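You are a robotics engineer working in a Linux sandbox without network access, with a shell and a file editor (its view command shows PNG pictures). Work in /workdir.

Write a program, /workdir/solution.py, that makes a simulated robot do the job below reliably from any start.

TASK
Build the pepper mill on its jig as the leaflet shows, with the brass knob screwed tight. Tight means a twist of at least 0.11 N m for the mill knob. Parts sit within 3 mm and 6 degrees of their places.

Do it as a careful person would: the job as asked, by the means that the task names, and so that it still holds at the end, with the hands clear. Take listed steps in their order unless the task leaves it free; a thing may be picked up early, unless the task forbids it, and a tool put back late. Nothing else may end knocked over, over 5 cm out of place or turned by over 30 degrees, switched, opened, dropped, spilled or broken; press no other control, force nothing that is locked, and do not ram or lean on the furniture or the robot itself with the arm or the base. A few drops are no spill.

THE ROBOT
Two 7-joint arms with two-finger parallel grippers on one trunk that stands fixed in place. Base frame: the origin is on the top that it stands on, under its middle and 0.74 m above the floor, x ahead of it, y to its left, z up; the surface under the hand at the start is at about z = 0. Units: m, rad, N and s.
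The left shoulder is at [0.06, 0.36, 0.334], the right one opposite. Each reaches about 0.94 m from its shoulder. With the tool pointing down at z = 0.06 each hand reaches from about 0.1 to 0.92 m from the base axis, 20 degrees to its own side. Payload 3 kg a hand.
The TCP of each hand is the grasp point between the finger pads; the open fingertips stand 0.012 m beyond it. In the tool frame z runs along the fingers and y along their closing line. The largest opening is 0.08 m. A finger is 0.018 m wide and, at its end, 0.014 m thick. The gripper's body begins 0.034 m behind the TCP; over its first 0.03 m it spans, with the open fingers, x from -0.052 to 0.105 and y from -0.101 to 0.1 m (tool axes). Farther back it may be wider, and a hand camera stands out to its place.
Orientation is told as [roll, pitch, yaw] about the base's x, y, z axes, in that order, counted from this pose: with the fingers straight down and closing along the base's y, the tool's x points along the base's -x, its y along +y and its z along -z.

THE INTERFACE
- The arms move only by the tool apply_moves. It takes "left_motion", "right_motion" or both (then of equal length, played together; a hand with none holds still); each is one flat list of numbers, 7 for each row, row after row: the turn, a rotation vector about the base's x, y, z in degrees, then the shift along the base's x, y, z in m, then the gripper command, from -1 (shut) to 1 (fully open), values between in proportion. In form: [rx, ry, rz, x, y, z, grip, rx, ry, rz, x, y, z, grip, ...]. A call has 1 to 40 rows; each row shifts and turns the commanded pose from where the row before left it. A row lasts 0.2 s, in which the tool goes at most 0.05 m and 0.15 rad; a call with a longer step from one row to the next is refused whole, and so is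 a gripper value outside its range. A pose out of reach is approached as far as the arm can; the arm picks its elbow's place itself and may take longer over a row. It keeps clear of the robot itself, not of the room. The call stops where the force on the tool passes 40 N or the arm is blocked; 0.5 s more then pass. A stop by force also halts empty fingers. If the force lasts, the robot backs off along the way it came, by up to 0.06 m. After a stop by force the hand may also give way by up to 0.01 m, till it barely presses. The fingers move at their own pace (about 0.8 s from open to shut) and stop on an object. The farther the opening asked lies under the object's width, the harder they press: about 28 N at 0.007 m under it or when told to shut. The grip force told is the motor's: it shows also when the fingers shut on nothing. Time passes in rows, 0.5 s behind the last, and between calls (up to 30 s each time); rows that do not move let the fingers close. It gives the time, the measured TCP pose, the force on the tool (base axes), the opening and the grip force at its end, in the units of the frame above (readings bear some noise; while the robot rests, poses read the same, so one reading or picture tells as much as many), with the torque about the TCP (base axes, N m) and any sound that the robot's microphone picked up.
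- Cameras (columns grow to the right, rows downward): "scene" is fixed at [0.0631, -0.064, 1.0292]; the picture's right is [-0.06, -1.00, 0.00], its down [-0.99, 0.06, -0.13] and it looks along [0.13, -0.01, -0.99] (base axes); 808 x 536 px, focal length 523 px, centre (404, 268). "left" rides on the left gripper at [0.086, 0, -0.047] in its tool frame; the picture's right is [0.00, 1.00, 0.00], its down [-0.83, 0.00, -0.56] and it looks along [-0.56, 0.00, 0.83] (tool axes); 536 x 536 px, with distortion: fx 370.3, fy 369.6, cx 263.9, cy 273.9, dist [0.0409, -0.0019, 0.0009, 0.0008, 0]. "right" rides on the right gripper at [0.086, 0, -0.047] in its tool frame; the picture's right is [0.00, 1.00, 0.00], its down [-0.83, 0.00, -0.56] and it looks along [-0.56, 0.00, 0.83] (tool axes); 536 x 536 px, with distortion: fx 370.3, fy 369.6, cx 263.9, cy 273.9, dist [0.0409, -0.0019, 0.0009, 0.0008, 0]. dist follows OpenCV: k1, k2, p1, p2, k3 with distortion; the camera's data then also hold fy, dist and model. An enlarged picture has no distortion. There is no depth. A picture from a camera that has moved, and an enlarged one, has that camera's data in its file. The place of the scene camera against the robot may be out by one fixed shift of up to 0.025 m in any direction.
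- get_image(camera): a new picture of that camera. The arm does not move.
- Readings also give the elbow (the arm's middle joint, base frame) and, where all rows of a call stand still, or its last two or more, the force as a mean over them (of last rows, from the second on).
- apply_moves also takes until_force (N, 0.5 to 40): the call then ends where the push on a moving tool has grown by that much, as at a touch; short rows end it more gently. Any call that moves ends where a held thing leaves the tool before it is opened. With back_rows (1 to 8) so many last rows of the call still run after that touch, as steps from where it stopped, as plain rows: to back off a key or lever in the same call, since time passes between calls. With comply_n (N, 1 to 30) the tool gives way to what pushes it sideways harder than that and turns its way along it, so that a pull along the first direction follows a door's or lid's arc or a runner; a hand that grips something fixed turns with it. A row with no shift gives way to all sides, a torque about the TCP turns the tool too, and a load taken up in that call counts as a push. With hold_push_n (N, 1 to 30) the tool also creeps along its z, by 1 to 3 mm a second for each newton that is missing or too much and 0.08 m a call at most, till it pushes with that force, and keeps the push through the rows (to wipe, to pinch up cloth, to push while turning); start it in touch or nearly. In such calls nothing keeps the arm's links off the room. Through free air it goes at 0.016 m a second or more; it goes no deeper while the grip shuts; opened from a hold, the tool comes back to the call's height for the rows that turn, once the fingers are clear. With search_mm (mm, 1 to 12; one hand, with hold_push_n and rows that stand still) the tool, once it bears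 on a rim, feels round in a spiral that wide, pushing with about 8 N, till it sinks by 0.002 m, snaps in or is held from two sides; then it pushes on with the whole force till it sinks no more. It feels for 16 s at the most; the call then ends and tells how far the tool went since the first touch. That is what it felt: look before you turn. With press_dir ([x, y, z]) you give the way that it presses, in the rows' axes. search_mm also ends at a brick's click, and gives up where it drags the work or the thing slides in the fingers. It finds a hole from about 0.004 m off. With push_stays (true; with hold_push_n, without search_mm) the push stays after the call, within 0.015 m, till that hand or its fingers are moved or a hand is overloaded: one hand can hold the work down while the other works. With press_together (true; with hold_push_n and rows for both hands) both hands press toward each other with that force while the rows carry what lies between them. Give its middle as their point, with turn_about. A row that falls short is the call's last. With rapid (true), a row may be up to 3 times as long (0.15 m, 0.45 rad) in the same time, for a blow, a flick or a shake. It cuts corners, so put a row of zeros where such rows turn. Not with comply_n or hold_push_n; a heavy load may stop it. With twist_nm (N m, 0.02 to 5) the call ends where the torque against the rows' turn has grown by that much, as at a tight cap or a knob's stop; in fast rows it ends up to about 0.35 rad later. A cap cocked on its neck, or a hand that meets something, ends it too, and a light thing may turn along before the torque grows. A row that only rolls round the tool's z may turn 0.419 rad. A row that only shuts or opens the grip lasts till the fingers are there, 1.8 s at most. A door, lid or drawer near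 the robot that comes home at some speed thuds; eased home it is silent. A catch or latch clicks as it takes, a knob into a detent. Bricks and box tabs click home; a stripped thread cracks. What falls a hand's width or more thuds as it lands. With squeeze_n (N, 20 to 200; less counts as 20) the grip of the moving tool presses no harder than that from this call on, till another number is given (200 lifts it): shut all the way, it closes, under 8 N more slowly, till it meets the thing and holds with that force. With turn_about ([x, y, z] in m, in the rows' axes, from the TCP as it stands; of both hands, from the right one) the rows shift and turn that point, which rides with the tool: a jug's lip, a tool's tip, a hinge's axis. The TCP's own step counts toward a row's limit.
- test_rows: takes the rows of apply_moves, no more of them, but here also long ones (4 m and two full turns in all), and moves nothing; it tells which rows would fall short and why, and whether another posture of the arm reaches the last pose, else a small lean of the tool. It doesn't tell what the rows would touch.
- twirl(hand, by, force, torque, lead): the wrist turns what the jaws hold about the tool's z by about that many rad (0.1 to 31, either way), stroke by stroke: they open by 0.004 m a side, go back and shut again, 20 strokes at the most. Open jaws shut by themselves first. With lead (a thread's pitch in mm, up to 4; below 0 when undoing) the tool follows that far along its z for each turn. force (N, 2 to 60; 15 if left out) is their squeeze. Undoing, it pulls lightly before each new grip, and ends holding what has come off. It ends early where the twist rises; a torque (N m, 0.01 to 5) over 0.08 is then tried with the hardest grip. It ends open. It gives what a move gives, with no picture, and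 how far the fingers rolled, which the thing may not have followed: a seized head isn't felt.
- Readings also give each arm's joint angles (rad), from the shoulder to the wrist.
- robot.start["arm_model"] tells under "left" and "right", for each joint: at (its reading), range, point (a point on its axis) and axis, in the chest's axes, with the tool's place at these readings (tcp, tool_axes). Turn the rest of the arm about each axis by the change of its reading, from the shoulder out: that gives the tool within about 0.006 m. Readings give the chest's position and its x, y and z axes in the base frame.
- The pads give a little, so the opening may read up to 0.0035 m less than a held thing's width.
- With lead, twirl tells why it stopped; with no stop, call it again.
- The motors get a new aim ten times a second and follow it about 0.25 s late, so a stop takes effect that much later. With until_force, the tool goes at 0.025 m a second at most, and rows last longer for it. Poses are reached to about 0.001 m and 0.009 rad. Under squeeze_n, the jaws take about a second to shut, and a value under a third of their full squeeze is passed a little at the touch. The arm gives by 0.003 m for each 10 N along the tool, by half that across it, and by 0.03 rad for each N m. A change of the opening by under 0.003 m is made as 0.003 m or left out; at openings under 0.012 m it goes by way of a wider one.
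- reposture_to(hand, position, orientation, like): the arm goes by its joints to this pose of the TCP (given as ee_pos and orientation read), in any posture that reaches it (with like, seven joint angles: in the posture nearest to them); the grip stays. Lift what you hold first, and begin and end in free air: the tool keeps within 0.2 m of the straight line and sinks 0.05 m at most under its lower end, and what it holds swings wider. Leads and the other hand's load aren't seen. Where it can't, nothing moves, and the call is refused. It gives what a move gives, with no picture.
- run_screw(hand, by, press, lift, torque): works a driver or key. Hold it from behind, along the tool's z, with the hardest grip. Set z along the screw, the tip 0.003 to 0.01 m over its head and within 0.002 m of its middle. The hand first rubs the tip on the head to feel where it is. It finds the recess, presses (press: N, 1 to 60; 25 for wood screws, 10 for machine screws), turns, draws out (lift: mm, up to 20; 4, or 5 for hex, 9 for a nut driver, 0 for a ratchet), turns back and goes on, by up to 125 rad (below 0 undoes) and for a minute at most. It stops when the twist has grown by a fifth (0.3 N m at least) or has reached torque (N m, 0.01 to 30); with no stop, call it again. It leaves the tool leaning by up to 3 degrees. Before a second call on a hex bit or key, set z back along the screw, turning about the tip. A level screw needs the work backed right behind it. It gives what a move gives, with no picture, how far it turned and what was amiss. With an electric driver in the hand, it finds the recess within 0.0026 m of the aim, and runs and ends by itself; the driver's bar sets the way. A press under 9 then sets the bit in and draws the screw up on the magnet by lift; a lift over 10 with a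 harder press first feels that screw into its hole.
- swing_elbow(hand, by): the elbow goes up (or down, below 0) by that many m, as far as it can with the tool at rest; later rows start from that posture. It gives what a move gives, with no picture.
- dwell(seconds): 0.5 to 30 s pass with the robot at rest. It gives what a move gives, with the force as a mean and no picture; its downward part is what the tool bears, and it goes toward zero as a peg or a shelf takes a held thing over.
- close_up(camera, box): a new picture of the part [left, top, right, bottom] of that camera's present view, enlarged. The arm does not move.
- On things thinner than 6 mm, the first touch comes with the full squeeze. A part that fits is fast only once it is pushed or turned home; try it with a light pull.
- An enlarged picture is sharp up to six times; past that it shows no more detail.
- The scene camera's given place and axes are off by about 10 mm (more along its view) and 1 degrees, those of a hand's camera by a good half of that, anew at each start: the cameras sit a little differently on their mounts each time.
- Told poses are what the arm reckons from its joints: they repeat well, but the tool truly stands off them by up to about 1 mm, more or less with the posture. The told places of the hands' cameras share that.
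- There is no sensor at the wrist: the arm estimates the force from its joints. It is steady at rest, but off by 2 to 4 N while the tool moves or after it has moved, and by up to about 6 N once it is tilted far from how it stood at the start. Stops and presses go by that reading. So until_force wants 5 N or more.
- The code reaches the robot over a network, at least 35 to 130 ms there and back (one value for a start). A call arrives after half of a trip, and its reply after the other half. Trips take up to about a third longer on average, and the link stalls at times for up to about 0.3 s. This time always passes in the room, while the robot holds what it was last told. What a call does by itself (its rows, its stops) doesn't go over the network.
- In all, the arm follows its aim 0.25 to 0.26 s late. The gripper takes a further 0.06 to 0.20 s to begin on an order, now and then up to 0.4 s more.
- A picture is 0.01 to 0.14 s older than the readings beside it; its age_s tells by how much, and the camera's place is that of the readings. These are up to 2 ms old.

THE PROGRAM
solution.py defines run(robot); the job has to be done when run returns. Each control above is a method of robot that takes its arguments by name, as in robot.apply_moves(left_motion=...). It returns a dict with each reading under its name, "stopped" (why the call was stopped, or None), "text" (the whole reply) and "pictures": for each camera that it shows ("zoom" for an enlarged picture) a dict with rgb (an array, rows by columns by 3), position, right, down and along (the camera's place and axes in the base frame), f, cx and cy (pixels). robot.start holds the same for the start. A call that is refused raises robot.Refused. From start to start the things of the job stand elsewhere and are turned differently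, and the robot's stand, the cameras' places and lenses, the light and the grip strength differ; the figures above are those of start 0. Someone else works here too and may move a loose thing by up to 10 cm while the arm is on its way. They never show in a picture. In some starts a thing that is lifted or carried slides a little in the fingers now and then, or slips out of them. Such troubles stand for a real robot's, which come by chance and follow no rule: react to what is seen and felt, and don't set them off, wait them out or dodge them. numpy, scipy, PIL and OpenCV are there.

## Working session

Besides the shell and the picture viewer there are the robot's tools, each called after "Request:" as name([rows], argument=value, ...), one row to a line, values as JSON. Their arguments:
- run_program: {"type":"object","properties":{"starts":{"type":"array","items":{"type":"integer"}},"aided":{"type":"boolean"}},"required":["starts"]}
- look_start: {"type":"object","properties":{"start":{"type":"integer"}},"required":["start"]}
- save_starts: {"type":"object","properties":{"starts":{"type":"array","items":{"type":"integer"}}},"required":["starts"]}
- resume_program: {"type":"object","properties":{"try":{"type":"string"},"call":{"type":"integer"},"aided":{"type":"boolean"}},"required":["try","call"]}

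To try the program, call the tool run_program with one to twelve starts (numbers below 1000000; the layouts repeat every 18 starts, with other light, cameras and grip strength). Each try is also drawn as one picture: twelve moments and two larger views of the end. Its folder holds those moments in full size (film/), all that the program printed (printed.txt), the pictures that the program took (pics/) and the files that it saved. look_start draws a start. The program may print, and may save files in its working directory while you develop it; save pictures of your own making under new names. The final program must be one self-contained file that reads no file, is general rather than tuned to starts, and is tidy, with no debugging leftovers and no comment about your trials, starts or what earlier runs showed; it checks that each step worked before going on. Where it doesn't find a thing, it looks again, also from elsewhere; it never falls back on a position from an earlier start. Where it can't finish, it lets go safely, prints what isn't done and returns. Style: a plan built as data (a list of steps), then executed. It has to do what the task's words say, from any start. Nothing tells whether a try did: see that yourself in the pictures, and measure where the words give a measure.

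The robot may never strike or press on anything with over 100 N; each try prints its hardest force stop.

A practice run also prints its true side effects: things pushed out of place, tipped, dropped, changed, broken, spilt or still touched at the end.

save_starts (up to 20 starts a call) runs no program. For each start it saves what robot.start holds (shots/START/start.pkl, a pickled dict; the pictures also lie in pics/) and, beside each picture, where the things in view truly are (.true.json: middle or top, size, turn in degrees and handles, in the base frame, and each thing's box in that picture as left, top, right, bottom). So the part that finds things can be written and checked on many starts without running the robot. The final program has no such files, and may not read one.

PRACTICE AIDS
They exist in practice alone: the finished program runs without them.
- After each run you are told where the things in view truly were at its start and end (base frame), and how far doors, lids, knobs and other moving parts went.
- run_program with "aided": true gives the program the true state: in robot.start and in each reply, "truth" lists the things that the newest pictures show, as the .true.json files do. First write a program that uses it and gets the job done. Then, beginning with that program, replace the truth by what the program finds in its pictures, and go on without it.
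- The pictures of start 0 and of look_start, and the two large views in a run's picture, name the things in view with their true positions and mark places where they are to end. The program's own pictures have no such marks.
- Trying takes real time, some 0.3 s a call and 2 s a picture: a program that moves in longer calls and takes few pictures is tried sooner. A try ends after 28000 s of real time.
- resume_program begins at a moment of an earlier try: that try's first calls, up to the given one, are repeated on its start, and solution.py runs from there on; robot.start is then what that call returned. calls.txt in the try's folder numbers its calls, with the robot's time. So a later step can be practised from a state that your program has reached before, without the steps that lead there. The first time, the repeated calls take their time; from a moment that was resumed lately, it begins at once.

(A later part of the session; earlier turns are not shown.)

```bash
cd /workdir; cat src/45_route.py src/50_arm.py
```

```text
# ------------------------------------------------------------------ routes

HOVER, TOP_HEIGHT, STAND_BACK, LEAST_ROOM = 0.065, 0.44, 0.055, 0.003

# Bends of the four inner joints that take a change of posture round an obstacle, the least first.
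DETOURS = sorted(np.pad(np.vstack([size * lattice((1, 1, 1, 1)) for size in (0.3, 0.7)]), ((0, 0), (0, 3))), key=norm)


def subdivided(corners, step):
    return np.vstack([np.linspace(start, end, int(np.abs(end - start).max() / step) + 2)[1:]
                      for start, end in zip(corners, corners[1:])])


def plan_travel(chain, start, end, room):
    """Postures a short step apart that lead through free air from one posture to another."""
    fingers = finger_balls(OPEN)
    first, last = chain.clearance(np.array([start, end]), room, fingers)
    for detour in DETOURS if last > 0 else ():
        bends = np.clip(np.linspace(start, end, 4)[1:3] + detour, chain.low, chain.high)
        corners = [start, *bends, end] if detour.any() else [start, end]
        if chain.clearance(subdivided(corners, 0.08), room, fingers).min() > 0.7 * min(0.05, first, last) - 0.002:
            return subdivided(corners, 0.9)
    raise Trouble("there is no free way to change the posture")


class Ways:
    """Candidate ways for one arm; each of its arrays has a row for every way."""

    def __init__(self, **arrays):
        self.__dict__.update(arrays)

    def __len__(self):
        return len(self.price)

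    def __getitem__(self, rows):
        return Ways(**{name: array[rows] for name, array in vars(self).items()})

    def priced(self, extra):
        ways = self[:]
        ways.price = self.price + extra
        return ways

    def fanned(self, name, options):
        """Every way once with each of the options."""
        ways = self[np.repeat(np.arange(len(self)), len(options))]
        setattr(ways, name, np.array(options)[np.tile(np.arange(len(options)), len(self))])
        return ways

    def driven(self, chain, legs, room, carried, keep=40):
        """The best of the ways that can go on along the legs."""
        ways = self[:]
        ways.q, least, strain = chain.follow(self.q, legs, room, carried)
        ways.strain, ways.least = np.maximum(self.strain, strain), np.minimum(self.least, least)
        order = np.argsort(ways.cost)
        ways = ways[order[ways.least[order] > LEAST_ROOM]]
        if not len(ways):
            raise Trouble("there is no free way")
        distinct = np.unique(np.c_[ways.q / 4, ways.yaw, ways.lean, ways.end_lean].round(1),
                             axis=0, return_index=True)[1]
        return ways[np.sort(distinct)[:keep]]

    @property
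    def cost(self):
        return self.price + self.strain + 2 * np.maximum(1 - self.least / 0.02, 0) ** 2


@dataclass
class Route:
    """The posture that an arm starts from, high over the table, and the poses that it takes a part through."""
    cost: float
    yaw: float
    top: np.ndarray
    via: Pose
    hover: Pose
    grip: Pose
    aside: Pose
    over: Pose
    end: Pose

    @property
    def poses(self):
        return self.via, self.hover, self.grip, self.hover, self.via, self.aside, self.over, self.end


def stood_back(points, yaw):
    """Where the TCP has to be for its camera to see a point past the held part."""
    return points + STAND_BACK * about_z(yaw)[..., 0]


def lowest_grip(lean):
    """The height of the TCP at which the hand just clears the table."""
    body = HAND_BALLS[:, 3] - HAND_BALLS[:, :3] @ tool_axes(0.0, lean)[2] + LEAST_ROOM + 0.001
    return max(0.011 * np.cos(lean) + 0.0102 * abs(np.sin(lean)), body.max())


def grip_yaws(part, pose):
    """The headings of the hand at which its fingers meet a part squarely."""
    if is_lying(pose):
        return heading(pose.axis) + np.arange(0, 4, 2 if part is SHAFT else 1) * QUARTER
    return pose.yaw + np.arange(4) * QUARTER if part is SHAFT else np.arange(24) * np.pi / 12


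def grip_opening(part, pose):
    width = max(2 * part.radius, part.height * (is_lying(pose) and part is not SHAFT))
    return min(OPEN, width + 0.014)


def ways_to_mill(part, pose, jig):
    """The ways to bring an upright part to the mill.

    The shaft's tip must stay clear of the hand, so a part is let go where the
    hand can't follow it any further, and slides down the rest of the way.
    """
    rank, lean, lift, yaw = np.array([(rank, *grip, yaw) for rank, grip in enumerate(part.grips)
                                      for yaw in grip_yaws(part, pose)]).T
    turns = jig.yaw - pose.yaw + np.arange(4) * QUARTER if part.keyed else np.arange(12) * np.pi / 6
    height = np.maximum(part.seat + lift, TIP_HEIGHT - np.where(lean > 0, 0.09, 0.03))
    return Ways(price=1.5 * rank, point=pose.out(lift[:, None] * UP), yaw=yaw, lean=lean, end_lean=lean, lift=lift,
                end=at_height(np.tile(jig.p, (len(lift), 1)), height), turns=np.tile(turns, (len(lift), 1)))


def ways_to_spot(part, pose, spot):
    """The ways to set a part down on a spot.

    A fallen part is turned so near to upright that it settles that way. One
    that stands on its head is laid on its side. Else it is only moved.
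    """
    hull, rows, yaws = part.hull(pose), [], grip_yaws(part, pose)
    leans = np.radians([-45, -27, -20, -10, 0, 10, 20, 33, 45, 54, 63, 70, 80])
    for yaw, lean, end_lean in itertools.product(yaws[::2] if pose.tilt > 3 else yaws, leans[1:-4], leans):
        axes = tool_axes(yaw, lean)
        rotation = tool_axes(yaw, end_lean) @ axes.T
        tilt = np.arccos(np.clip((rotation @ pose.axis)[2], -1, 1))
        if is_upright(pose):
            along, price = part.grips[0][1], abs(lean) if end_lean == lean else None
        elif tilt < (0.04 if part is SHAFT else 0.33):
            along, price = part.hold, 5 * tilt
        elif pose.tilt > 2.2 and abs(tilt - QUARTER) < 0.33:
            along, price = part.height / 2, 5 * abs(tilt - QUARTER)
        else:
            along, price = part.height / 2, 8 + abs(lean) if end_lean == lean else None
        if price is None:
            continue
        point = pose.out(along * UP)
        near = np.abs((hull - point) @ axes[:, 0]) < 0.035
        point = point + axes[:, 2] * min(0.031 + ((hull - point) @ axes[:, 2])[near].min(initial=0), 0)
        point[2] = max(point[2], lowest_grip(lean))
        lift = -((hull - point) @ rotation[2]).min()
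        if lift > lowest_grip(end_lean) - 0.004:
            rows.append((price, yaw, lean, end_lean, max(lift, lowest_grip(end_lean)), *point))
    rows = np.array(rows).reshape(-1, 8)
    price, yaw, lean, end_lean, lift = rows[:, :5].T
    return Ways(price=price, point=rows[:, 5:], yaw=yaw, lean=lean, end_lean=end_lean, lift=lift,
                end=at_height(np.tile(spot, (len(rows), 1)), lift),
                turns=np.tile(np.arange(12) * np.pi / 6, (len(rows), 1)))


def plan_route(chain, ways, opening, room, goal_room, carry_height):
    """Picks the best way to take a thing and to bring it to its goal.

    The ways tell the grasp (point, yaw, lean), the goal (end, end_lean), how
    high the TCP is over the thing's bottom (lift) and the turns that it may
    make on the way. The arm comes down to a point (via), goes on to hover over
    or behind the grasp, and leaves as it came.
    """
    fingers = finger_balls(opening)
    q, index = chain.postures(ways.point, tool_axes(ways.yaw, ways.lean))
    ways = ways[index]
    ways.q, ways.strain, ways.least = q, np.zeros(len(q)), np.ones(len(q))
    if not len(q):
        raise Trouble("it is out of reach")
    ways = ways.driven(chain, [(ways.point, tool_axes(ways.yaw, ways.lean))], room, fingers, keep=80)

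    ways = ways.fanned("slant", [0.0, 1.0])
    ways.price = ways.price + 0.3 * ways.slant
    ways.hover = -HOVER * tool_axes(ways.yaw, ways.slant * ways.lean)[:, :, 2]
    ways = ways.driven(chain, [(ways.point + ways.hover, tool_axes(ways.yaw, ways.lean))], room, fingers)

    outward = at_height(ways.point[0] - chain.shoulder, 0)
    onward = at_height(ways.end[0] - ways.point[0], 0)
    ways = ways.fanned("via", [0 * UP, unit(outward) * np.clip(0.38 - norm(outward), -0.1, 0.25),
                               unit(onward) * min(0.15, norm(onward))])
    ways.price = ways.price + norm(ways.via)
    ways.via = at_height(ways.point + ways.hover + ways.via, carry_height + ways.lift)
    load = np.vstack([fingers, [0, 0, 0, opening / 2]])
    ways = ways.driven(chain, [(ways.via, tool_axes(ways.yaw, ways.lean))], room, load)
    ways = ways.driven(chain, [(at_height(ways.via, TOP_HEIGHT), tool_axes(ways.yaw, ways.lean))],
                       room, fingers, keep=32)
    ways.top_q, hover = ways.q, ways.point + ways.hover
    legs = [(point, tool_axes(ways.yaw, ways.lean)) for point in (ways.via, hover, ways.point, hover, ways.via)]
    ways = ways.driven(chain, legs, room, fingers, keep=24)

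    ways = ways.fanned("end_yaw", np.arange(12))
    ways.end_yaw = ways.yaw + ways.turns[np.arange(len(ways)), ways.end_yaw % ways.turns.shape[1]]
    ways = ways[np.arange(len(ways)) % 12 < ways.turns.shape[1]]
    ways.price = ways.price + 0.1 * np.abs(wrap(ways.end_yaw - ways.yaw))
    over = at_height(ways.end, carry_height + ways.lift)
    axes = tool_axes(ways.end_yaw, ways.end_lean)
    ways = ways.driven(chain, [(stood_back(over, ways.end_yaw), axes)], goal_room, load, keep=24)
    axes = tool_axes(ways.end_yaw, ways.end_lean)
    legs = [(at_height(ways.end, carry_height + ways.lift), axes), (ways.end, axes),
            (at_height(ways.end, TOP_HEIGHT), axes)]
    way = ways.driven(chain, legs, goal_room, fingers)[0]
    over = at_height(way.end, carry_height + way.lift)
    return Route(way.cost, way.yaw, way.top_q,
                 *(Pose(p, tool_axes(way.yaw, way.lean)) for p in (way.via, way.point + way.hover, way.point)),
                 *(Pose(p, tool_axes(way.end_yaw, way.end_lean)) for p in (stood_back(over, way.end_yaw), over, way.end)))


# ----------------------------------------------------------------- the arm


# Poses of the left hand for resting and for looking over the table: place, yaw, lean.
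REST = (0.33, 0.55, 0.55), 0.5, 0.0
OVERVIEW = (0.34, 0.25, 0.52), 0.0, 0.44
LOOKOUTS = ((0.45, 0.42, 0.46), 0.4, 0.5), ((0.3, 0.08, 0.46), -0.5, 0.5)


class Dropped(Trouble):
    """The held part has left the fingers."""


class Arm:
    """One arm with its gripper and its camera."""

    def __init__(self, robot, side, bench):
        start = robot.start
        self.robot, self.bench, self.side, self.outward = robot, bench, side, 1 if side == "left" else -1
        chest = Pose(np.array(start["chest position"]), nearest_rotation(np.array(start["chest axes"]).T))
        self.chain = Chain(start["arm_model"][side], chest)
        self.read(start)
        self.lens = start["pictures"][side]
        self.mount = self.told_mount = self.pose.inverse() @ camera_pose(self.lens)
        self.opening, self.trail = OPEN, []
        self.holding = self.held = None  # a part, and its pose in the tool
        self.origin = None               # where the hand hovered, and where that part stood
        self.jig = None                  # the jig's pose as this arm reckons it
        self.rest = self.postures_at(*REST, mirrored=True)[0]

    @property
    def other(self):
        return next(arm for arm in self.bench.arms if arm is not self)

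    def read(self, reply):
        axes = Rotation.from_euler("xyz", reply[f"{self.side}_orientation"]).as_matrix()
        self.pose = Pose(np.array(reply[f"{self.side}_ee_pos"]), axes @ FINGERS_DOWN)
        self.q = np.array(reply[f"{self.side}_joint angles"])
        self.gap = reply[f"{self.side}_finger_gap"]
        self.force = np.array(reply[f"{self.side}_wrist_force"])
        return reply

    def motion(self, rows):
        grip = 2 * self.opening / OPEN - 1
        return {f"{self.side}_motion": [float(v) for row in rows for v in (*np.degrees(row[:3]), *row[3:], grip)]}

    def play(self, rows, **options):
        """Plays rows of turn and shift; tells whether they ran to their end."""
        for first in range(0, len(rows), 40):
            reply = self.read(self.robot.apply_moves(**self.motion(rows[first:first + 40]), **options))
            if self.holding and ("left the tool" in (reply["stopped"] or "") or self.gap < 0.003):
                part, self.holding = self.holding, None
                raise Dropped(f"the {part.name} slipped out of the fingers")
            if "blocked" in (reply["stopped"] or ""):
                raise Trouble(f"the {self.side} arm was blocked")
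            if reply["stopped"]:
                return False
        return True

    def rows_to(self, goal, pace):
        step = self.pose.step_to(goal)
        count = int(max(norm(step[3:]) / pace, norm(step[:3]) / min(0.14, 10 * pace))) + 1
        return [step / count] * count + [np.zeros(6)]

    def is_at(self, goal):
        return norm(goal.p - self.pose.p) < 0.003 and norm(turn_between(self.pose.R, goal.R)) < 0.03

    def move(self, goal, pace=0.04):
        """Goes straight to a pose through free air."""
        for _ in range(2):
            if not self.play(self.rows_to(goal, pace)):
                raise Trouble(f"the {self.side} arm was stopped on its way")
            if self.is_at(goal):
                return
        raise Trouble(f"the {self.side} arm fell short")

    def feel(self, goal, pace=0.004, force=7):
        """Goes slowly toward a pose; tells whether it got there without a touch."""
        return self.play(self.rows_to(goal, pace), until_force=force)

    def approach(self, goal):
        """Feels its way to a pose at which it should touch nothing."""
        for _ in range(2):
            self.feel(goal)
            if self.is_at(goal):
                return
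        raise Trouble(f"the {self.side} hand met something on its way down")

    def set_opening(self, opening):
        self.opening = opening
        self.play([np.zeros(6)] * 2)

    def travel(self, goal):
        """Goes by its joints to a posture, high over all that stands on the table."""
        if norm(self.chain.pose(goal).p - self.pose.p) < 0.01 and np.abs(goal - self.q).max() < 0.15:
            return
        room = replace(self.bench.room(self), other_arm=self.other.balls(self.other.q),
                       floor=min(LEAFLET_HEIGHT + 0.03, self.pose.p[2] - 0.06))
        for q in plan_travel(self.chain, self.q, goal, room):
            pose = self.chain.pose(q)
            angles = Rotation.from_matrix(pose.R @ FINGERS_DOWN).as_euler("xyz")
            reply = self.robot.reposture_to(hand=self.side, position=pose.p.tolist(),
                                            orientation=angles.tolist(), like=q.tolist())
            if self.read(reply)["stopped"]:
                raise Trouble(f"the {self.side} arm was stopped while changing its posture")

    def postures_at(self, point, yaw, lean, mirrored=False):
        """The postures for a pose, the easiest first; a mirrored pose is told as for the left hand."""
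        if mirrored:
            point, yaw = np.multiply(point, [1, self.outward, 1]), yaw * self.outward
        q, _ = self.chain.postures(np.array([point]), tool_axes(yaw, lean)[None])
        if not len(q):
            raise Trouble(f"a place is out of the {self.side} arm's reach")
        return q[np.argsort(self.chain.strain(q) + 0.1 * np.abs(q[:, 2]))]

    def station(self, point, yaw, lean, mirrored=False):
        """Goes by its joints to a pose high over the table."""
        q = self.postures_at(point, yaw, lean, mirrored)
        self.travel(q[np.argmax(self.chain.clearance(q, self.bench.room(self), finger_balls(OPEN)) > 0.01)])

    def park(self):
        self.travel(self.rest)

    def rise(self):
        """Goes straight up as far as it can, forgets its trail and opens its fingers."""
        if self.pose.p[2] < TOP_HEIGHT - 0.02:
            self.play(self.rows_to(Pose(at_height(self.pose.p, TOP_HEIGHT), self.pose.R), 0.04))
        self.trail = []
        if self.opening < OPEN:
            self.set_opening(OPEN)

    def let_go(self):
        self.holding = None
        self.set_opening(min(OPEN, self.gap + 0.018))

    def set_down(self, goal):
        """Lowers the held part till it touches, lets go of it and draws back."""
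        self.advance(goal.raised(0.025), pace=0.03)
        self.feel(goal.raised(-0.001), pace=0.003)
        self.let_go()
        self.retreat(len(self.trail) - 1, pace=0.02)

    def presenting(self, place):
        """The tool's pose at which the held part stands upright at a place."""
        pose = self.pose @ self.held
        twist = wrap(place.yaw - pose.yaw, QUARTER) if self.holding.keyed else 0.0
        axes = about_z(twist) @ righting(pose.axis) @ self.pose.R
        return Pose(place.p - axes @ self.held.p, axes)

    def advance(self, goal, pace=0.04):
        """Moves on, and remembers the way back."""
        self.trail.append(self.pose)
        self.move(goal, pace)

    def retreat(self, depth=0, pace=0.04):
        """Goes back along its trail till so many of its poses are left."""
        while len(self.trail) > depth:
            self.move(self.trail[-1], pace)
            self.trail.pop()

    def clearance(self, goals, room):
        legs = [(goal.p[None], goal.R[None]) for goal in goals]
        return self.chain.follow(self.q[None], legs, room, finger_balls(self.opening))[1][0]

    def can_reach(self, goals):
        """Whether the robot itself would follow straight legs through some poses."""
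        rows = [start.step_to(end) for start, end in zip((self.pose, *goals), goals)]
        return "every row is in reach" in self.robot.test_rows(**self.motion(rows))["text"]

    def fingers(self):
        return [(FINGER, self.pose @ Pose(np.array([0, side * (self.gap / 2 + 0.007), -0.049]), about_z(QUARTER)))
                for side in (-1, 1)]

    def solids(self):
        """Points around each piece of the arm that can show in a picture."""
        near = np.vstack([PALM_BALLS, finger_balls(self.gap) * [1, 1, 1, 1.5]])
        centres, radii = self.chain.balls(self.q[None], near)
        return list(centres[0][:, None] + BALL * radii[:, None, None])

    def balls(self, q):
        centres, radii = self.chain.balls(q[None], np.vstack([HAND_BALLS, finger_balls(OPEN)]))
        return np.c_[centres[0], radii]

    def look(self, point=None, reach=0.0):
        """The camera's whole view, or an enlarged one of what is near a point."""
        height, width = self.lens["rgb"].shape[:2]
        box = [0, 0, width, height]
        if point is not None:
            x, y, depth = (self.pose @ self.mount).into(point)
            half = np.clip(self.lens["f"] * reach / max(depth, 0.02), height / 12, height / 2)
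            middle = [self.lens["cx"], self.lens["cy"]] + self.lens["f"] * np.array([x, y]) / max(depth, 0.02)
            middle = np.clip(middle, half, [width - half, height - half])
            box = [int(round(v)) for v in (*(middle - half), *(middle + half))]
        picture = self.robot.close_up(camera=self.side, box=box)["pictures"]["zoom"]
        return View(picture, camera_pose(picture) @ self.told_mount.inverse(), self.mount)
```

```bash
cd /workdir; cat src/55_bench.py src/70_plan.py; cat dev/spy.py dev/x_topple.py dev/build.sh dev/log.sh
```

```text
# --------------------------------------------------------------- the table

SURE = 1.05  # the score from which a thing counts as identified

# The jig stands in the middle of the table, whose far edge is at a wall.
HALF_TABLE, NEAREST_JIG = np.array([0.4, 0.6]), Pose(np.array([0.29, 0.0, 0.0]))


class Bench:
    """What is known of the things on the table."""

    def __init__(self, robot):
        self.arms = [Arm(robot, side, self) for side in ("left", "right")]
        self.leaflet = Pose(np.array([1.0, 0.0, 0.0]))
        self.places = {}     # the poses of the jig, the holder and the loose parts
        self.scores = {}     # how well each was seen
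        self.built = []      # the parts that sit in the mill
        self.fallen = set()  # the parts that may have tipped over
        feet = [at_height(arm.chain.shoulder, 0) for arm in self.arms]
        self.posts = POLE + [(*foot[:2], 0.075, 0.06) for foot in feet]
        self.blocks = [(Pose(foot - [0.06, 0, 0]), np.array([0.075, 0.1]), 0.015) for foot in feet]

    @property
    def top(self):
        """The least and the greatest x and y of the table's top."""
        middle = self.places.get(JIG, NEAREST_JIG).p[:2]
        return middle - HALF_TABLE, middle + HALF_TABLE

    def missing(self, things):
        return [thing for thing in things if thing not in self.places and thing not in self.built]

    def seat(self, part, jig=None):
        jig = jig or self.places[JIG]
        return Pose(at_height(jig.p, part.seat), jig.R)

    def mill(self, jig=None):
        return [(part, self.seat(part, jig)) for part in self.built]

    def things(self, but=None):
        return [(thing, pose) for thing, pose in self.places.items() if thing is not but] + self.mill()

    def room(self, arm, but=None, mill=True):
        posts, blocks = list(self.posts), list(self.blocks)
        for thing, pose in self.things(but):
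            if thing in (JIG, HOLDER):
                top, half = thing.shape.outside[1]
                blocks.append((pose, half * np.array([1, thing.shape.stretch]), top))
            elif thing in self.built and not mill:
                continue
            elif abs(pose.axis[2]) > 0.9:
                posts.append((*thing.middle(pose)[:2], thing.radius, thing.hull(pose)[:, 2].max()))
            else:
                points = pose.out(np.linspace(0.1, 0.9, 2 + int(thing.height / 0.015))[:, None] * thing.height * UP)
                posts += [(x, y, thing.radius, z + thing.radius) for x, y, z in points]
        if mill and JIG in self.places:
            posts.append((*self.places[JIG].p[:2], 0.019, BOSS_HEIGHT))
        if SHAFT in self.missing(PARTS) and HOLDER in self.places:
            posts.append((*self.places[HOLDER].p[:2], 0.03, TIP_HEIGHT))
        return Room(posts, blocks, self.leaflet, self.top[1][0] - 0.002, arm.other.balls(arm.other.rest))

    def sight(self, view, smoothing=16, but=None):
        """A view with everything masked that is known to be there."""
        solids = [solid for arm in self.arms for solid in arm.solids()]
        solids += [np.vstack([(x, y, z) + BALL * (r, r, 0) for z in (0, top)]) for x, y, r, top in self.posts]
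        solids += [pose.out((lattice((1, 1, 1)) + UP) * (*half, top / 2)) for pose, half, top in self.blocks]
        solids += [(thing.hull(pose)[:, None] + 0.003 * BALL).reshape(-1, 3) for thing, pose in self.things(but)]
        return Sight(view, self.top, solids + [leaflet_corners(self.leaflet, 0.012)], smoothing)

    def scan(self, arm, view, things, depth=0.0):
        """Enlarges the odd patches of a view, one by one, till the things are found."""
        if SHAFT in self.missing(things):
            self.find_shaft_in_holder(arm)
        tried = []
        while self.missing(things):
            fresh = [blob for blob in self.sight(view).blobs()
                     if all(norm(blob.pixel - old.pixel) > 3 for old in tried)]
            if not fresh or len(tried) > 25:
                return
            blob = fresh[0]
            tried.append(blob)
            wanted = self.missing(things)
            if blob.length < min(thing.radius for thing in wanted):
                continue
            sight = self.sight(arm.look(blob.point(0.015), 0.6 * blob.length + 0.012), smoothing=60)
            rivals = [thing for thing in things if thing in wanted or self.scores.get(thing, 2) < 1.4]
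            score, thing, pose = identify(sight, blob, rivals, self.fallen, depth)
            if score < SURE and not blob.cut and blob.length > 0.013 and set(wanted) - self.fallen:
                score, thing, pose = max((score, thing, pose), identify(sight, blob, wanted, wanted, depth),
                                         key=lambda found: found[0])
            if score > (self.scores[thing] if thing in self.places else SURE) and not self.is_in_fixture(thing, pose):
                self.places[thing], self.scores[thing] = pose, score

    def is_in_fixture(self, thing, pose):
        return thing in PARTS and is_upright(pose) and any(
            norm((pose.p - self.places[fixture].p)[:2]) < 0.025 for fixture in (JIG, HOLDER))

    def find_shaft_in_holder(self, arm):
        guess = self.places[HOLDER].raised(HOLDER.shape.bore[0, 0])
        sway = freedom((0.002, 0.002, 0), (0.04, 0.04, 0))
        if locate(arm.look(SHAFT.middle(guess), 0.08), ROD, guess, sway, self.things(), pivot=guess.p)[1] > 0.3:
            self.places[SHAFT], self.scores[SHAFT] = guess, 2

    def free_spots(self, arm, part, count=3):
        """Places on the table that have much room around them and are handy for an arm."""
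        spots = [0.34, 0.0, 0.0] + lattice((9, 25, 1))[1::3] * [0.18, 0.5, 0]
        room = self.room(arm, but=part)
        space = np.minimum(room.distance(spots), room.distance(spots + 0.14 * UP) - 0.05)
        awkward = np.abs(norm(spots - at_height(arm.chain.shoulder, 0)) - 0.37)
        merit, found = np.minimum(space, 0.12) - 0.4 * awkward - 0.03 * norm(spots - self.places[JIG].p), []
        for _ in range(count):
            found.append(spots[merit.argmax()])
            merit[norm(spots - found[-1]) < 0.1] = -1
        return found


# ---------------------------------------------------------------- the plan

@dataclass(frozen=True)
class Step:
    words: str
    action: str
    arguments: tuple = ()
    attempts: int = 3


PLAN = [
    Step("raise the hands", "raise_hands"),
    Step("find the jig", "find_fixtures", ((JIG, HOLDER), 0.025)),
    Step("calibrate the left camera", "calibrate", (0,)),
    Step("calibrate the right camera", "calibrate", (1,)),
    Step("find the shaft's holder", "find_fixtures", ((HOLDER,), 0.0)),
    Step("find the parts", "find_parts"),
    *(Step(f"fit the {part.name}", "fit", (part,), attempts=6) for part in PARTS),
    Step("screw the knob tight", "tighten"),
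    Step("take the hands clear", "clear_hands"),
]


def carry_out(job, step):
    """Tries a step till it has worked; tells whether it has."""
    for _ in range(step.attempts):
        try:
            getattr(job, step.action)(*step.arguments)
            return True
        except (Trouble, job.robot.Refused) as trouble:
            print(f"Trying to {step.words}: {trouble}.")
            job.bench.fallen.update(part for part in step.arguments if part in PARTS)
            job.recover()
    return False


def run(robot):
    job = Job(robot)
    for index, step in enumerate(PLAN):
        if not carry_out(job, step):
            print("Not done: " + "; ".join(left.words for left in PLAN[index:]) + ".")
            return
    print("The pepper mill is built, and its knob is tight.")


import pickle, time, sys, traceback
from PIL import Image
np.set_printoptions(precision=4, suppress=True, linewidth=200)
_print = print; _LOG = None
def print(*a, **k):
    global _LOG
    _LOG = _LOG or open('log.txt', 'w'); _print(*a, file=_LOG, flush=True)
    if str(a[0]).startswith(('Not done', 'The pepper', 'END')): _print(str(a[0])[:60])
class Spy:
    """dev: keeps the truth, logs stops and sounds"""
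    def __init__(s, robot):
        s._r, s.start, s.Refused, s.truth, s.t, s.n, s.fresh = robot, robot.start, robot.Refused, {}, 0, 0, {}
        s.watch = False; s._note('start', robot.start)
    def _note(s, name, r):
        s.t = r.get('t', s.t)
        if 'truth' in r and r.get('pictures'):
            T = r['truth']; T = T if isinstance(T, list) else T['things']
            s.fresh = {t['name']: t for t in T}
            for k, t in s.fresh.items():
                o = s.truth.get(k)
                if o and s.watch and (norm(np.subtract(o['centre'], t['centre'])) > .01 or abs(o['tilt'] - t['tilt']) > 10): print(f'   [{s.n}] TRUTH {k} {t["centre"]} tilt {t["tilt"]} yaw {t["yaw"]}')
            s.truth.update(s.fresh)
        if r.get('stopped'):
            side = 'left' if '(left' in r['stopped'] or s.hand == 'left' else 'right'
            print(f'   [{s.n}] STOP', r['stopped'].split(';')[0].replace('the force on the tool changed by as much as was asked', 'touch'), r.get(side + '_wrist_force'), r.get(side + '_ee_pos'))
        if name == 'test_rows' and 'every row' not in r['text']: print(f'   [{s.n}] TEST', r['text'][:200].replace('\n', ' '))
        if r.get('heard'): print(f'   [{s.n}] HEARD', r['heard'])
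        if name in ('twirl', 'run_screw'): print(f'   [{s.n}]', [l for l in r['text'].split('\n') if l.split('_')[0] not in ('left', 'right') and 'chest' not in l and 'head pan' not in l])
        s.last = r
        return r
    def __getattr__(s, name):
        def call(**k):
            s.n += 1; s.hand = k.get('hand')
            return s._note(name, getattr(s._r, name)(**k))
        return call
SPY = None
def caller(k=2): return sys._getframe(k).f_code.co_name
_look = Arm.look
def look(self, point=None, reach=0.0):
    v = _look(self, point, reach); r = self.robot
    v.name = name = f'v{r.n:04d}_{caller()}'.replace('<', '').replace('>', '')
    Image.fromarray(v.rgb).save(name + '.png', compress_level=1)
    m = self.mount
    pickle.dump(dict(side=self.side, f=v.f, cx=v.centre[0], cy=v.centre[1], tool=(v.tool.p, v.tool.R), mount=(m.p, m.R), told=(self.told_mount.p, self.told_mount.R),
                     truth=r.fresh, gap=self.gap, q=self.q, point=point, reach=reach, other=self.other.q, held=self.holding and (self.holding.name, self.held.p, self.held.R),
                     places={k.name: (p.p, p.R) for k, p in JOB.bench.places.items()}, built=[p.name for p in JOB.bench.built],
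                     leaflet=JOB.bench.leaflet and (JOB.bench.leaflet.p, JOB.bench.leaflet.R)), open(name + '.pkl', 'wb'))
    return v
Arm.look = look
def versus(thing, pose):
    t = SPY.fresh.get(thing.name)
    if not t: return ''
    return f'err {((thing.middle(pose) - t["centre"]) * 1000).round(1)} tilt {np.degrees(pose.tilt):.0f}/{t["tilt"]}' + (f' dyaw {np.degrees(wrap(pose.yaw - np.radians(t["yaw"]), QUARTER)):.0f}' if thing.keyed else '')
_locate = locate
def locate(view, thing, guess, *a, **k):
    pose, s = _locate(view, thing, guess, *a, **k); c = caller()
    if c in ('<listcomp>', '<genexpr>'): c = caller(3)
    if c not in ('identify', 'calibrate'):
        if s > .45 or c != 'find_below' or not thing.keyed or is_lying(pose): print(f'  {view.name} {thing.name} sup {s:.2f} d {((thing.middle(pose) - thing.middle(guess)) * 1000).round(1)}', versus(thing, pose))
        with open(view.name + '.fit', 'ab') as f: pickle.dump((thing.name, pose.p, pose.R, s, guess.p, guess.R), f)
    return pose, s
_inspect = Job.inspect
def inspect(self, arm, part, raised=0.0):
    r = _inspect(self, arm, part, raised); print('  inspect', part.name, r and ((r.p - self.bench.seat(part, arm.jig).p) * 1000).round(1)); return r
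Job.inspect = inspect
_identify = identify
def identify(sight, blob, things, fallen, depth=0.0):
    t0 = time.process_time(); s, thing, pose = _identify(sight, blob, things, fallen, depth)
    print(f'  {sight.view.name} blob {blob.point(0)[:2].round(3)} {blob.length * 1000:.0f}{"c" * bool(blob.cut)} ->', thing and f'{thing.name} {s:.2f} {versus(thing, pose)}', f'{time.process_time() - t0:.0f}s')
    if thing:
        with open(sight.view.name + '.fit', 'ab') as f: pickle.dump((thing.name, pose.p, pose.R, s, pose.p, pose.R), f)
    return s, thing, pose
def leanof(P): return np.degrees(np.arcsin(P.R[2, 0]))
def tell(w, a): return a and f'{a.side} cost {w.cost:.2f} at {w.grip.p.round(3)} lean {leanof(w.grip):.0f}->{leanof(w.end):.0f} yaw {np.degrees(wrap(w.yaw)):.0f}->{np.degrees(heading(np.cross(w.end.R[:, 1], UP))):.0f} end {w.end.p.round(3)}'
_route = Job.choose_route
def choose_route(self, part):
    w, a, m = _route(self, part); print('  route', m, tell(w, a)); return w, a, m
Job.choose_route = choose_route
_carry = carry_out
def carry_out(job, step):
    global JOB; JOB = job
    print(f'== {step.words} t={SPY.t:.0f} call {SPY.n}'); ok = _carry(job, step)
    if step.action == 'calibrate':
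        a = job.arms[step.arguments[0]]; print('  mount', ((a.mount.p - a.told_mount.p) * 1000).round(1), np.degrees(turn_between(a.told_mount.R, a.mount.R)).round(2), 'jig', a.jig and (a.jig.p * 1000).round(1), a.jig and round(np.degrees(a.jig.yaw), 2))
    return ok
_over = Job.look_over_table
def look_over_table(self, *a, **k):
    SPY.watch = True; print(f'  survey t={SPY.t:.0f}')
    try: return _over(self, *a, **k)
    finally: SPY.watch = False
Job.look_over_table = look_over_table
_run = run
def run(robot):
    global SPY; SPY = Spy(robot); _run(SPY); print(f'END t={SPY.t:.0f} calls {SPY.n}')


RNG = np.random.default_rng(int(time.time()))
def topple(self, part):
    if self.stale or self.bench.missing([part]): self.find_parts([part])
    if self.bench.missing([part]): print('TOPPLE not seen'); return
    route, arm, _ = self.choose_route(part)
    if not self.take(arm, part, route): raise Trouble('again')
    room = self.bench.room(arm); yaw = route.yaw; lean = np.arcsin(route.grip.R[2, 0]); spots = self.bench.free_spots(arm, part, 8)
    for k in range(40):
        l = RNG.uniform(-.7, -.2) if lean > .4 else RNG.uniform(.3 if part is SHAFT else .8, 1.3)
        p = route.grip.p + RNG.normal(0, .01 + .004 * k, 3); p[2] = route.grip.p[2] + RNG.uniform(.04, .07)
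        goals = [Pose(at_height(p, arm.pose.p[2]), tool_axes(yaw, l)), Pose(p, tool_axes(yaw, l))]
        if arm.clearance(goals, room) > .01 and room.distance(at_height(p, .02)) > part.radius + .02 and arm.can_reach(goals): break
    else: raise Trouble('no drop')
    for g in goals: arm.advance(g)
    arm.holding = None; arm.set_opening(OPEN); self.bench.fallen.add(part); self.recover()
def stand_up(self, part):
    for _ in range(6):
        if self.stale: self.find_parts([part])
        t = SPY.truth.get(part.name)
        if self.bench.missing([part]): print('RESULT', part.name, 'not seen', t['centre'], t['tilt']); return
        if is_upright(self.bench.places[part]): print('RESULT', part.name, 'upright after', _, 'true tilt', t['tilt']); return
        route, arm, _m = self.choose_route(part)
        if self.take(arm, part, route): self.set_aside(arm, part, route)
    print('RESULT', part.name, 'gave up')
Job.topple, Job.stand_up = topple, stand_up
_co = carry_out
def carry_out(job, step):
    ok = _co(job, step)
    if not ok: print('RESULT failed', step.words)
    return ok or step.action in ('topple', 'stand_up')
CHOSEN = [PARTS[i] for i in RNG.permutation(10)[:7]]
PLAN = PLAN[:6] + [s for p in CHOSEN for s in (Step('topple ' + p.name, 'topple', (p,), 2), Step('stand up ' + p.name, 'stand_up', (p,), 4))]
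#!/bin/bash
cd /workdir
cat src/[0-9]*.py > dev/full.py
if [ -n "$1" ]; then cat dev/full.py "$@" > solution.py; else cp dev/full.py solution.py; fi
python3 -m py_compile solution.py
#!/bin/bash
# compact log: dev/log.sh RUN [all]
if [ -n "$2" ]; then cut -c1-170 /workdir/runs/$1/log.txt | awk '!($1==p && /find_in_hand/){print} {p=$1}'; else grep -E "^END|Trying|While|Not done|HEARD|left the|blocked|passed|Trace|Error|built|TEST|TRUTH|route False" /workdir/runs/$1/log.txt | cut -c1-200; fi
```

```bash
cd /workdir; cat src/60_job.py
```

```text
# ----------------------------------------------------------------- the job

# Stands for looking at the jig: change of the hand's yaw, its lean, the camera's distance.
CALIBRATION_STANDS = (0.0, 0.0, 0.3), (-1.2, 0.0, 0.19), (-0.6, LEAN, 0.19), (0.6, LEAN, 0.19), (1.2, 0.0, 0.19)
INSPECTION_STANDS = (-0.8, 0.0, 0.24), (0.8, 0.0, 0.24), (-0.2, 0.0, 0.3), (1.3, 0.0, 0.3), (-1.3, 0.0, 0.3)

# Where a part is tried next when it doesn't go on: mm along and across the hand, and a turn.
NUDGES = ((0, 0, 0), (0, 0, 0), (1, 0, 0), (-1, 0, 0), (0, 0.8, 0.06), (0, -0.8, -0.06), (2, 0, 0), (-2, 0, 0),
          (0, 0, 0.14), (0, 0, -0.14), (3, 0, 0), (-3, 0, 0))

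DETOUR_PRICE = 2.5  # what it costs to set a part down on the way

KNOB_TORQUE, KNOB_PITCH, KNOB_RUN = 0.16, 0.8, 0.0048  # N m, mm, and how far it screws down


def carry_height(part):
    return 0.08 if part is SHAFT else TIP_HEIGHT + 0.014


class Job:
    """The steps of the job."""

    def __init__(self, robot):
        self.robot, self.bench = robot, Bench(robot)
        self.arms = self.bench.arms
        self.stale, self.just_surveyed = True, False
        self.tried = defaultdict(list)  # for a part and an arm: the yaws tried, and the price of trying them again

    # ---- looking

    def look_over_table(self, things, needed, depth=0.0):
        """Finds the leaflet and the things anew; looks from further places for those that are needed."""
        bench = self.bench
        for arm in sorted(self.arms, key=lambda arm: arm.outward * arm.pose.p[1]):
            arm.station(*OVERVIEW, mirrored=True)
        views = [arm.look() for arm in self.arms]
        leaflet, contrast = find_leaflet(views)
        if contrast < 0.4:
            raise Trouble("the leaflet is not to be seen")
        bench.leaflet = leaflet
        for thing in things:
            bench.places.pop(thing, None)
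        for arm, view in zip(self.arms, views):
            bench.scan(arm, view, things, depth)
        for arm, lookout in itertools.product(self.arms, LOOKOUTS):
            if bench.missing(needed):
                arm.other.park()
                arm.station(*lookout, mirrored=True)
                bench.scan(arm, arm.look(), things, depth)

    def find_fixtures(self, things, depth):
        self.look_over_table(things, things, depth)
        for thing in self.bench.missing(things):
            raise Trouble(f"the {thing.name} is not to be seen")

    def find_parts(self, needed=PARTS):
        self.look_over_table([part for part in PARTS if part not in self.bench.built], needed)
        self.stale, self.just_surveyed = False, True

    def go_over_jig(self, arm):
        jig = self.bench.places[JIG]
        arm.other.park()
        arm.station(at_height(jig.p, TOP_HEIGHT), heading(jig.p - arm.chain.shoulder) / 2, 0.0)
        arm.trail = [arm.pose]

    def face(self, arm, point, change, lean, distance):
        """Goes from over the jig to a stand that faces a point; tells whether there was room for that."""
        axes = about_z(change) @ arm.trail[0].R @ turn([0.0, lean, 0.0])
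        goal = Pose(point - axes @ (arm.mount.p + distance * arm.mount.axis), axes)
        free = arm.clearance([goal, arm.trail[0]], self.bench.room(arm)) > 0.01
        if free:
            arm.move(goal)
        return free

    def calibrate(self, side):
        """Finds how a camera truly sits on its hand, from views of the jig."""
        arm, jig, matches = self.arms[side], self.bench.places[JIG], []
        jig = Pose(at_height(jig.p, 0), jig.R)
        self.go_over_jig(arm)
        for stand in (None, *CALIBRATION_STANDS):
            boss = jig.out(BOSS_HEIGHT * UP)
            if stand and not self.face(arm, boss, *stand):
                continue
            view = arm.look(boss, 0.035 if stand else 0.08)
            pose, support = locate(view, JIG, jig, freedom((0.03, 0.03, 0.025), (0, 0, 0.05)), keep=5)
            if support > 0.45:
                matches.append(Match.of(view, JIG.shape, pose, (), 3))
                arm.mount, jig = adjust_mount(matches, jig, arm.told_mount)
        arm.retreat()
        views = [match.view for match in matches]
        for _ in range(2):
            for view in views:
                view.camera = view.tool @ arm.mount
            fits = [locate(view, JIG, jig, freedom((0.002, 0.002, 0.003), (0, 0, 0.02)), keep=1) for view in views]
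            matches = [Match.of(view, JIG.shape, pose, (), 3) for view, (pose, _) in zip(views, fits)]
            arm.mount, jig = adjust_mount(matches, jig, arm.told_mount)
        if sum(support > 0.45 and norm((pose.p - jig.p)[:2]) < 0.0018 for pose, support in fits) < 4:
            arm.mount = arm.told_mount
            raise Trouble(f"the {arm.side} camera's views of the jig don't agree")
        arm.jig = self.bench.places[JIG] = Pose(at_height(jig.p, 0), jig.R)

    def check_surroundings(self, arm, point):
        if not self.just_surveyed and self.bench.sight(arm.look(), smoothing=30).has_stray(at_height(point, 0), 0.2):
            raise Trouble("something on the table has been moved")

    def find_below(self, arm, part):
        """Measures a part exactly from the hand that hovers over it."""
        guess, hiders = self.bench.places[part], self.bench.things(but=part) + arm.fingers()
        view = arm.look(part.middle(guess), 0.55 * part.size + 0.008)
        sway = 0.03 * (part is SHAFT and is_upright(guess))
        free = freedom((0.007, 0.007, 0), (sway, sway, 0.3 if is_lying(guess) else 0.15 * part.keyed))
        guesses = [guess] if is_lying(guess) else [guess.spun(spin) for spin in part.spins]
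        pose, support = max((locate(view, part, guess, free, hiders) for guess in guesses), key=support_of)
        if part in self.bench.fallen and part.has_ends:
            rival = locate(view, part, part.reversed(pose), free, hiders)
            pose, support = rival if rival[1] > support + 0.04 else (pose, support)
        if support < 0.27:
            raise Trouble(f"the {part.name} is no longer where it was")
        self.bench.places[part] = pose
        return pose

    def find_in_hand(self, arm):
        """Measures how the held part sits in the fingers: as it was taken, slid down, or askew."""
        part, guess = arm.holding, arm.pose @ arm.held
        if part is SHAFT:
            view = arm.look(guess.out(0.01 * UP), 0.022)
        else:
            view = arm.look(part.middle(guess), 0.55 * part.size + 0.006)
        across = arm.pose.R[:, 1]
        axes = np.c_[np.cross(across, UP), across, UP]
        tilt, spin = 0.001 / max(norm(arm.held.p), 0.03), 0.04 * part.keyed
        slips = [freedom((0.001, 0.001, 0.001), (tilt / 2, tilt, spin), axes),
                 freedom((0.001, 0.001, 0.012), (tilt / 2, tilt, spin), axes),
                 freedom((0.005, 0.001, 0.012), (tilt, 6 * tilt, 3 * spin), axes)]
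        pose, support = locate_nearest(view, part, guess, slips[:1 if part is SPRING else None],
                                       arm.fingers(), arm.pose.p)
        if support < 0.22:
            raise Trouble(f"the {part.name} is not to be seen in the fingers")
        arm.held = arm.pose.inverse() @ pose

    def find_entry(self, arm, part):
        """Where a part has to go in: the jig's socket, or the shaft's tip."""
        hiders = [(part, arm.pose @ arm.held)]
        if part is SHAFT:
            view = arm.look(arm.jig.out(BOSS_HEIGHT * UP), 0.028)
            entry, support = locate(view, JIG, arm.jig, freedom((0.003, 0.003, 0)), hiders)
        else:
            view, seat = arm.look(arm.jig.out((TIP_HEIGHT - 0.007) * UP), 0.018), self.bench.seat(SHAFT, arm.jig)
            sways = [freedom((0.001, 0.001, 0), (sway, sway, 0.05)) for sway in (0.02, 0.06)]
            hiders += self.bench.mill(arm.jig)[1:]
            shaft, support = locate_nearest(view, SHAFT, seat, sways, hiders, seat.p)
            entry = Pose(shaft.out((SHAFT.height - 0.005) * UP))
        if support < 0.35:
            raise Trouble(f"the place for the {part.name} is not to be seen")
        return Pose(at_height(entry.p, 0), arm.jig.R)

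    def inspect(self, arm, part, run=0.0):
        """Looks at a part's seat from two sides, and up to a run over it; gives the part's pose if it is there."""
        seat = self.bench.seat(part, arm.jig).raised(run / 2)
        point = seat.out((part.height - 0.01 if part is SHAFT else part.height / 2) * UP)
        reach, play = (0.02, 0.008) if part is SHAFT else (0.55 * part.size + 0.006, 0.005)
        hiders = [(JIG, arm.jig), *(pair for pair in self.bench.mill(arm.jig) if pair[0] is not part)]
        rays, offsets = [], []
        self.go_over_jig(arm)
        for stand in INSPECTION_STANDS:
            if offsets or not self.face(arm, point, *stand):
                continue
            view = arm.look(point, reach)
            pose, support = locate(view, part, seat, freedom((play, play, 0), (0, 0, 0.1 * part.keyed)), hiders)
            if support > 0.3:
                rays.append((view.camera.p - point, unit(point + pose.p - seat.p - view.camera.p)))
                offsets = [offset for offset, apart in (crossing(ray, rays[-1]) for ray in rays[:-1])
                           if apart < 0.002 and norm(offset[:2]) < play - 0.002 and abs(offset[2]) < 0.0028 + run / 2]
        arm.retreat()
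        return seat.shifted(offsets[0]) if offsets else None

    # ---- handling

    def best_route(self, part, choices, to_mill, slack=0.0):
        """The best route and its arm, from pairs of an arm and its ways; a grasp is rather not tried twice."""
        routes, opening = [], grip_opening(part, self.bench.places[part])
        for arm, ways in choices:
            for yaw, price in self.tried[part, arm]:
                ways = ways.priced(price * (np.abs(wrap(ways.yaw - yaw)) < 0.6))
            rooms = replace(self.bench.room(arm, part), slack=slack), self.bench.room(arm, part, mill=not to_mill)
            with suppress(Trouble):
                routes.append((plan_route(arm.chain, ways, opening, *rooms, carry_height(part)), arm))
        return min(routes, key=lambda found: found[0].cost, default=(None, None))

    def choose_route(self, part):
        """A route and its arm, and whether it leads to the mill rather than to a handier spot."""
        pose = self.bench.places[part]
        choices = [(arm, ways_to_mill(part, pose, arm.jig)) for arm in self.arms if is_upright(pose)]
        direct = self.best_route(part, choices, to_mill=True)
        if direct[0] and direct[0].cost < DETOUR_PRICE:
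            return *direct, True
        choices = [(arm, ways_to_spot(part, pose, spot))
                   for arm in self.arms for spot in self.bench.free_spots(arm, part)]
        detour = self.best_route(part, choices, to_mill=False)
        if direct[0] and (not detour[0] or direct[0].cost < detour[0].cost + DETOUR_PRICE):
            return *direct, True
        detour = detour if detour[0] else self.best_route(part, choices, to_mill=False, slack=0.006)
        if not detour[0]:
            raise Trouble(f"neither hand can get at the {part.name}")
        return *detour, False

    def take(self, arm, part, route):
        """Grips a part and lifts it to the route's via point; tells whether the route has proved fit for that."""
        before = self.bench.places[part]
        arm.other.park()
        arm.travel(route.top)
        self.check_surroundings(arm, route.grip.p)
        arm.opening = opening = grip_opening(part, before)
        fit = arm.can_reach(route.poses) and arm.clearance(route.poses[:3], self.bench.room(arm, part)) > -0.008
        self.tried[part, arm].append((route.yaw, 0.7 if fit else 4.0))
        if not fit:
            return False
        arm.advance(route.via)
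        arm.advance(route.hover)
        pose = self.find_below(arm, part)
        self.check_surroundings(arm, route.grip.p)
        if pose.axis @ before.axis < 0:
            arm.retreat()
            return False
        spin = wrap(pose.yaw - before.yaw, QUARTER) if part is SHAFT else 0.0
        if is_lying(pose):
            spin = heading(pose.axis) - heading(before.axis)
        on_axis = before.into(route.grip.p) * UP
        grip = Pose(route.grip.p + at_height(pose.out(on_axis) - before.out(on_axis), 0), about_z(spin) @ route.grip.R)
        hover = grip.shifted(route.hover.p - route.grip.p)
        arm.move(hover)
        arm.trail.append(hover)
        arm.approach(grip)
        arm.origin, arm.held = (hover, pose), arm.pose.inverse() @ pose
        arm.held.p[1] -= arm.held.out(on_axis)[1]
        arm.set_opening(0.0)
        if not 0.003 < arm.gap < opening - 0.008:
            arm.set_opening(opening)
            raise Trouble(f"the fingers missed the {part.name}")
        arm.holding = part
        del self.bench.places[part]
        arm.retreat(depth=1, pace=0.03)
        return True

    def set_aside(self, arm, part, route):
        """Sets the held part down on a free spot, turning it toward upright on the way."""
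        self.bench.fallen.add(part)
        self.stale = True
        arm.advance(route.aside)
        arm.advance(route.over)
        arm.set_down(route.end)
        arm.rise()
        for each in self.arms:
            self.tried[part, each].clear()

    def bring(self, part):
        """Brings a part to the mill, by way of a free spot where it has fallen or is hard to get at.

        Gives the arm that did so, or nothing where the part isn't on the table.
        """
        for _ in range(8):
            if self.stale or self.bench.missing([part]):
                self.find_parts([part])
            if self.bench.missing([part]):
                return None
            route, arm, to_mill = self.choose_route(part)
            if not self.take(arm, part, route):
                continue
            if to_mill:
                self.thread(arm, part, route)
                return arm
            self.set_aside(arm, part, route)
        raise Trouble(f"the {part.name} can't be brought to a handy place")

    def lower(self, arm, place, depth, enough):
        """Lowers the held part at a place, trying around it till its bottom is low enough."""
        def goal(nudge, height):
            along, across, twist = nudge
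            side = arm.pose.R[:, 1]
            point = at_height(place.p, height) + 0.001 * (along * np.cross(side, UP) + across * side)
            return arm.presenting(Pose(point, about_z(twist) @ place.R))

        def bottom():
            return (arm.pose @ arm.held).p[2]

        for attempt, nudge in enumerate(NUDGES):
            if attempt == 1 and bottom() > enough:
                self.find_in_hand(arm)
            if bottom() < enough:
                return
            if attempt:
                arm.move(arm.pose.raised(0.004), pace=0.004)
                arm.move(goal(nudge, bottom()), pace=0.004)
            arm.feel(goal(nudge, depth), pace=0.003)
        if bottom() > enough:
            raise Trouble(f"the {arm.holding.name} doesn't go on")

    def thread(self, arm, part, route):
        """Brings the held part over the mill and down to its seat, or as near as the hand can follow."""
        arm.advance(route.aside)
        self.find_in_hand(arm)
        entry = self.find_entry(arm, part)
        if (arm.pose @ arm.held).tilt > 0.3:
            raise Trouble(f"the {part.name} is askew in the fingers")
        start = arm.presenting(entry.raised(carry_height(part)))
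        if start.p[2] > arm.pose.p[2] + 0.002:
            arm.advance(Pose(at_height(arm.pose.p, start.p[2]), arm.pose.R))
        arm.advance(start, pace=0.02)
        arm.trail.append(arm.pose)
        if part is SHAFT:
            self.lower(arm, entry, part.seat - 0.001, part.seat + 0.003)
        elif part is KNOB:
            self.lower(arm, entry, part.seat + KNOB_RUN - 0.002, TIP_HEIGHT - 0.004)
        else:
            end = max(part.seat - 0.001, route.end.p[2] + carry_height(part) - start.p[2])
            if end < SHOULDER_HEIGHT - 0.01:
                self.lower(arm, entry, SHOULDER_HEIGHT - 0.008, SHOULDER_HEIGHT - 0.004)
                entry = arm.jig.shifted(np.clip((entry.p - arm.jig.p) / 2, -0.001, 0.001))
            self.lower(arm, entry, end, end + 0.0035)
        arm.let_go()
        arm.retreat(len(arm.trail) - 1, pace=0.025)
        arm.rise()

    def put_back(self, arm):
        """Returns the held part to where it stood."""
        hover, place = arm.origin
        grip = place @ arm.held.inverse()
        arm.retreat(depth=1, pace=0.02)
        arm.advance(hover)
        if arm.holding is SHAFT and is_upright(place):
            arm.advance(grip.raised(0.025), pace=0.02)
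            with suppress(Trouble):
                self.lower(arm, place, place.p[2] - 0.001, place.p[2] + 0.003)
            arm.let_go()
        else:
            arm.set_down(grip)

    # ---- the steps

    def raise_hands(self):
        for arm in self.arms:
            arm.rise()
            arm.move(Pose(np.minimum(arm.pose.p, [0.45, 1.0, 1.0]), arm.pose.R))
        self.clear_hands()

    def clear_hands(self):
        for arm in sorted(self.arms, key=lambda arm: -arm.pose.p[2]):
            arm.park()

    def fit(self, part):
        """Takes a part from the table, fits it to the mill and checks that it sits there."""
        bench = self.bench
        arm = self.bring(part)
        bench.places[part] = bench.seat(part)
        if not any(self.inspect(arm, part, KNOB_RUN * (part is KNOB)) for arm in ((arm, arm.other) if arm else self.arms)):
            raise Trouble(f"the {part.name} is neither in its seat nor on the table")
        del bench.places[part]
        bench.built.append(part)
        self.just_surveyed = False

    def tighten(self):
        """Turns the knob till its twist has risen to the torque that holds it tight."""
        arm = min(self.arms, key=lambda arm: norm(arm.pose.p - arm.jig.p))
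        knob = self.inspect(arm, KNOB, KNOB_RUN)
        if not knob:
            raise Trouble("the knob is not to be seen on the shaft")
        grip = Pose(knob.out(KNOB.grips[0][1] * UP), arm.pose.R)
        arm.opening = grip_opening(KNOB, knob)
        arm.move(grip.raised(0.04))
        arm.approach(grip)
        for _ in range(6):
            reply = arm.read(self.robot.twirl(hand=arm.side, by=31, force=15, torque=KNOB_TORQUE, lead=KNOB_PITCH))
            if "rose to the torque" in (reply["stopped"] or ""):
                break
        else:
            raise Trouble("the knob doesn't get tight")
        arm.rise()
        if not self.inspect(arm, KNOB):
            raise Trouble("the knob is not down on the plate")

    def recover(self):
        """Puts back what a hand still holds, and takes the hands up and out of the way."""
        self.stale = True
        for arm in self.arms:
            for _ in range(3):
                try:
                    if arm.holding:
                        self.put_back(arm)
                    arm.retreat(pace=0.025)
                    arm.rise()
                    break
                except Trouble as trouble:
                    print(f"While drawing back: {trouble}.")
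```

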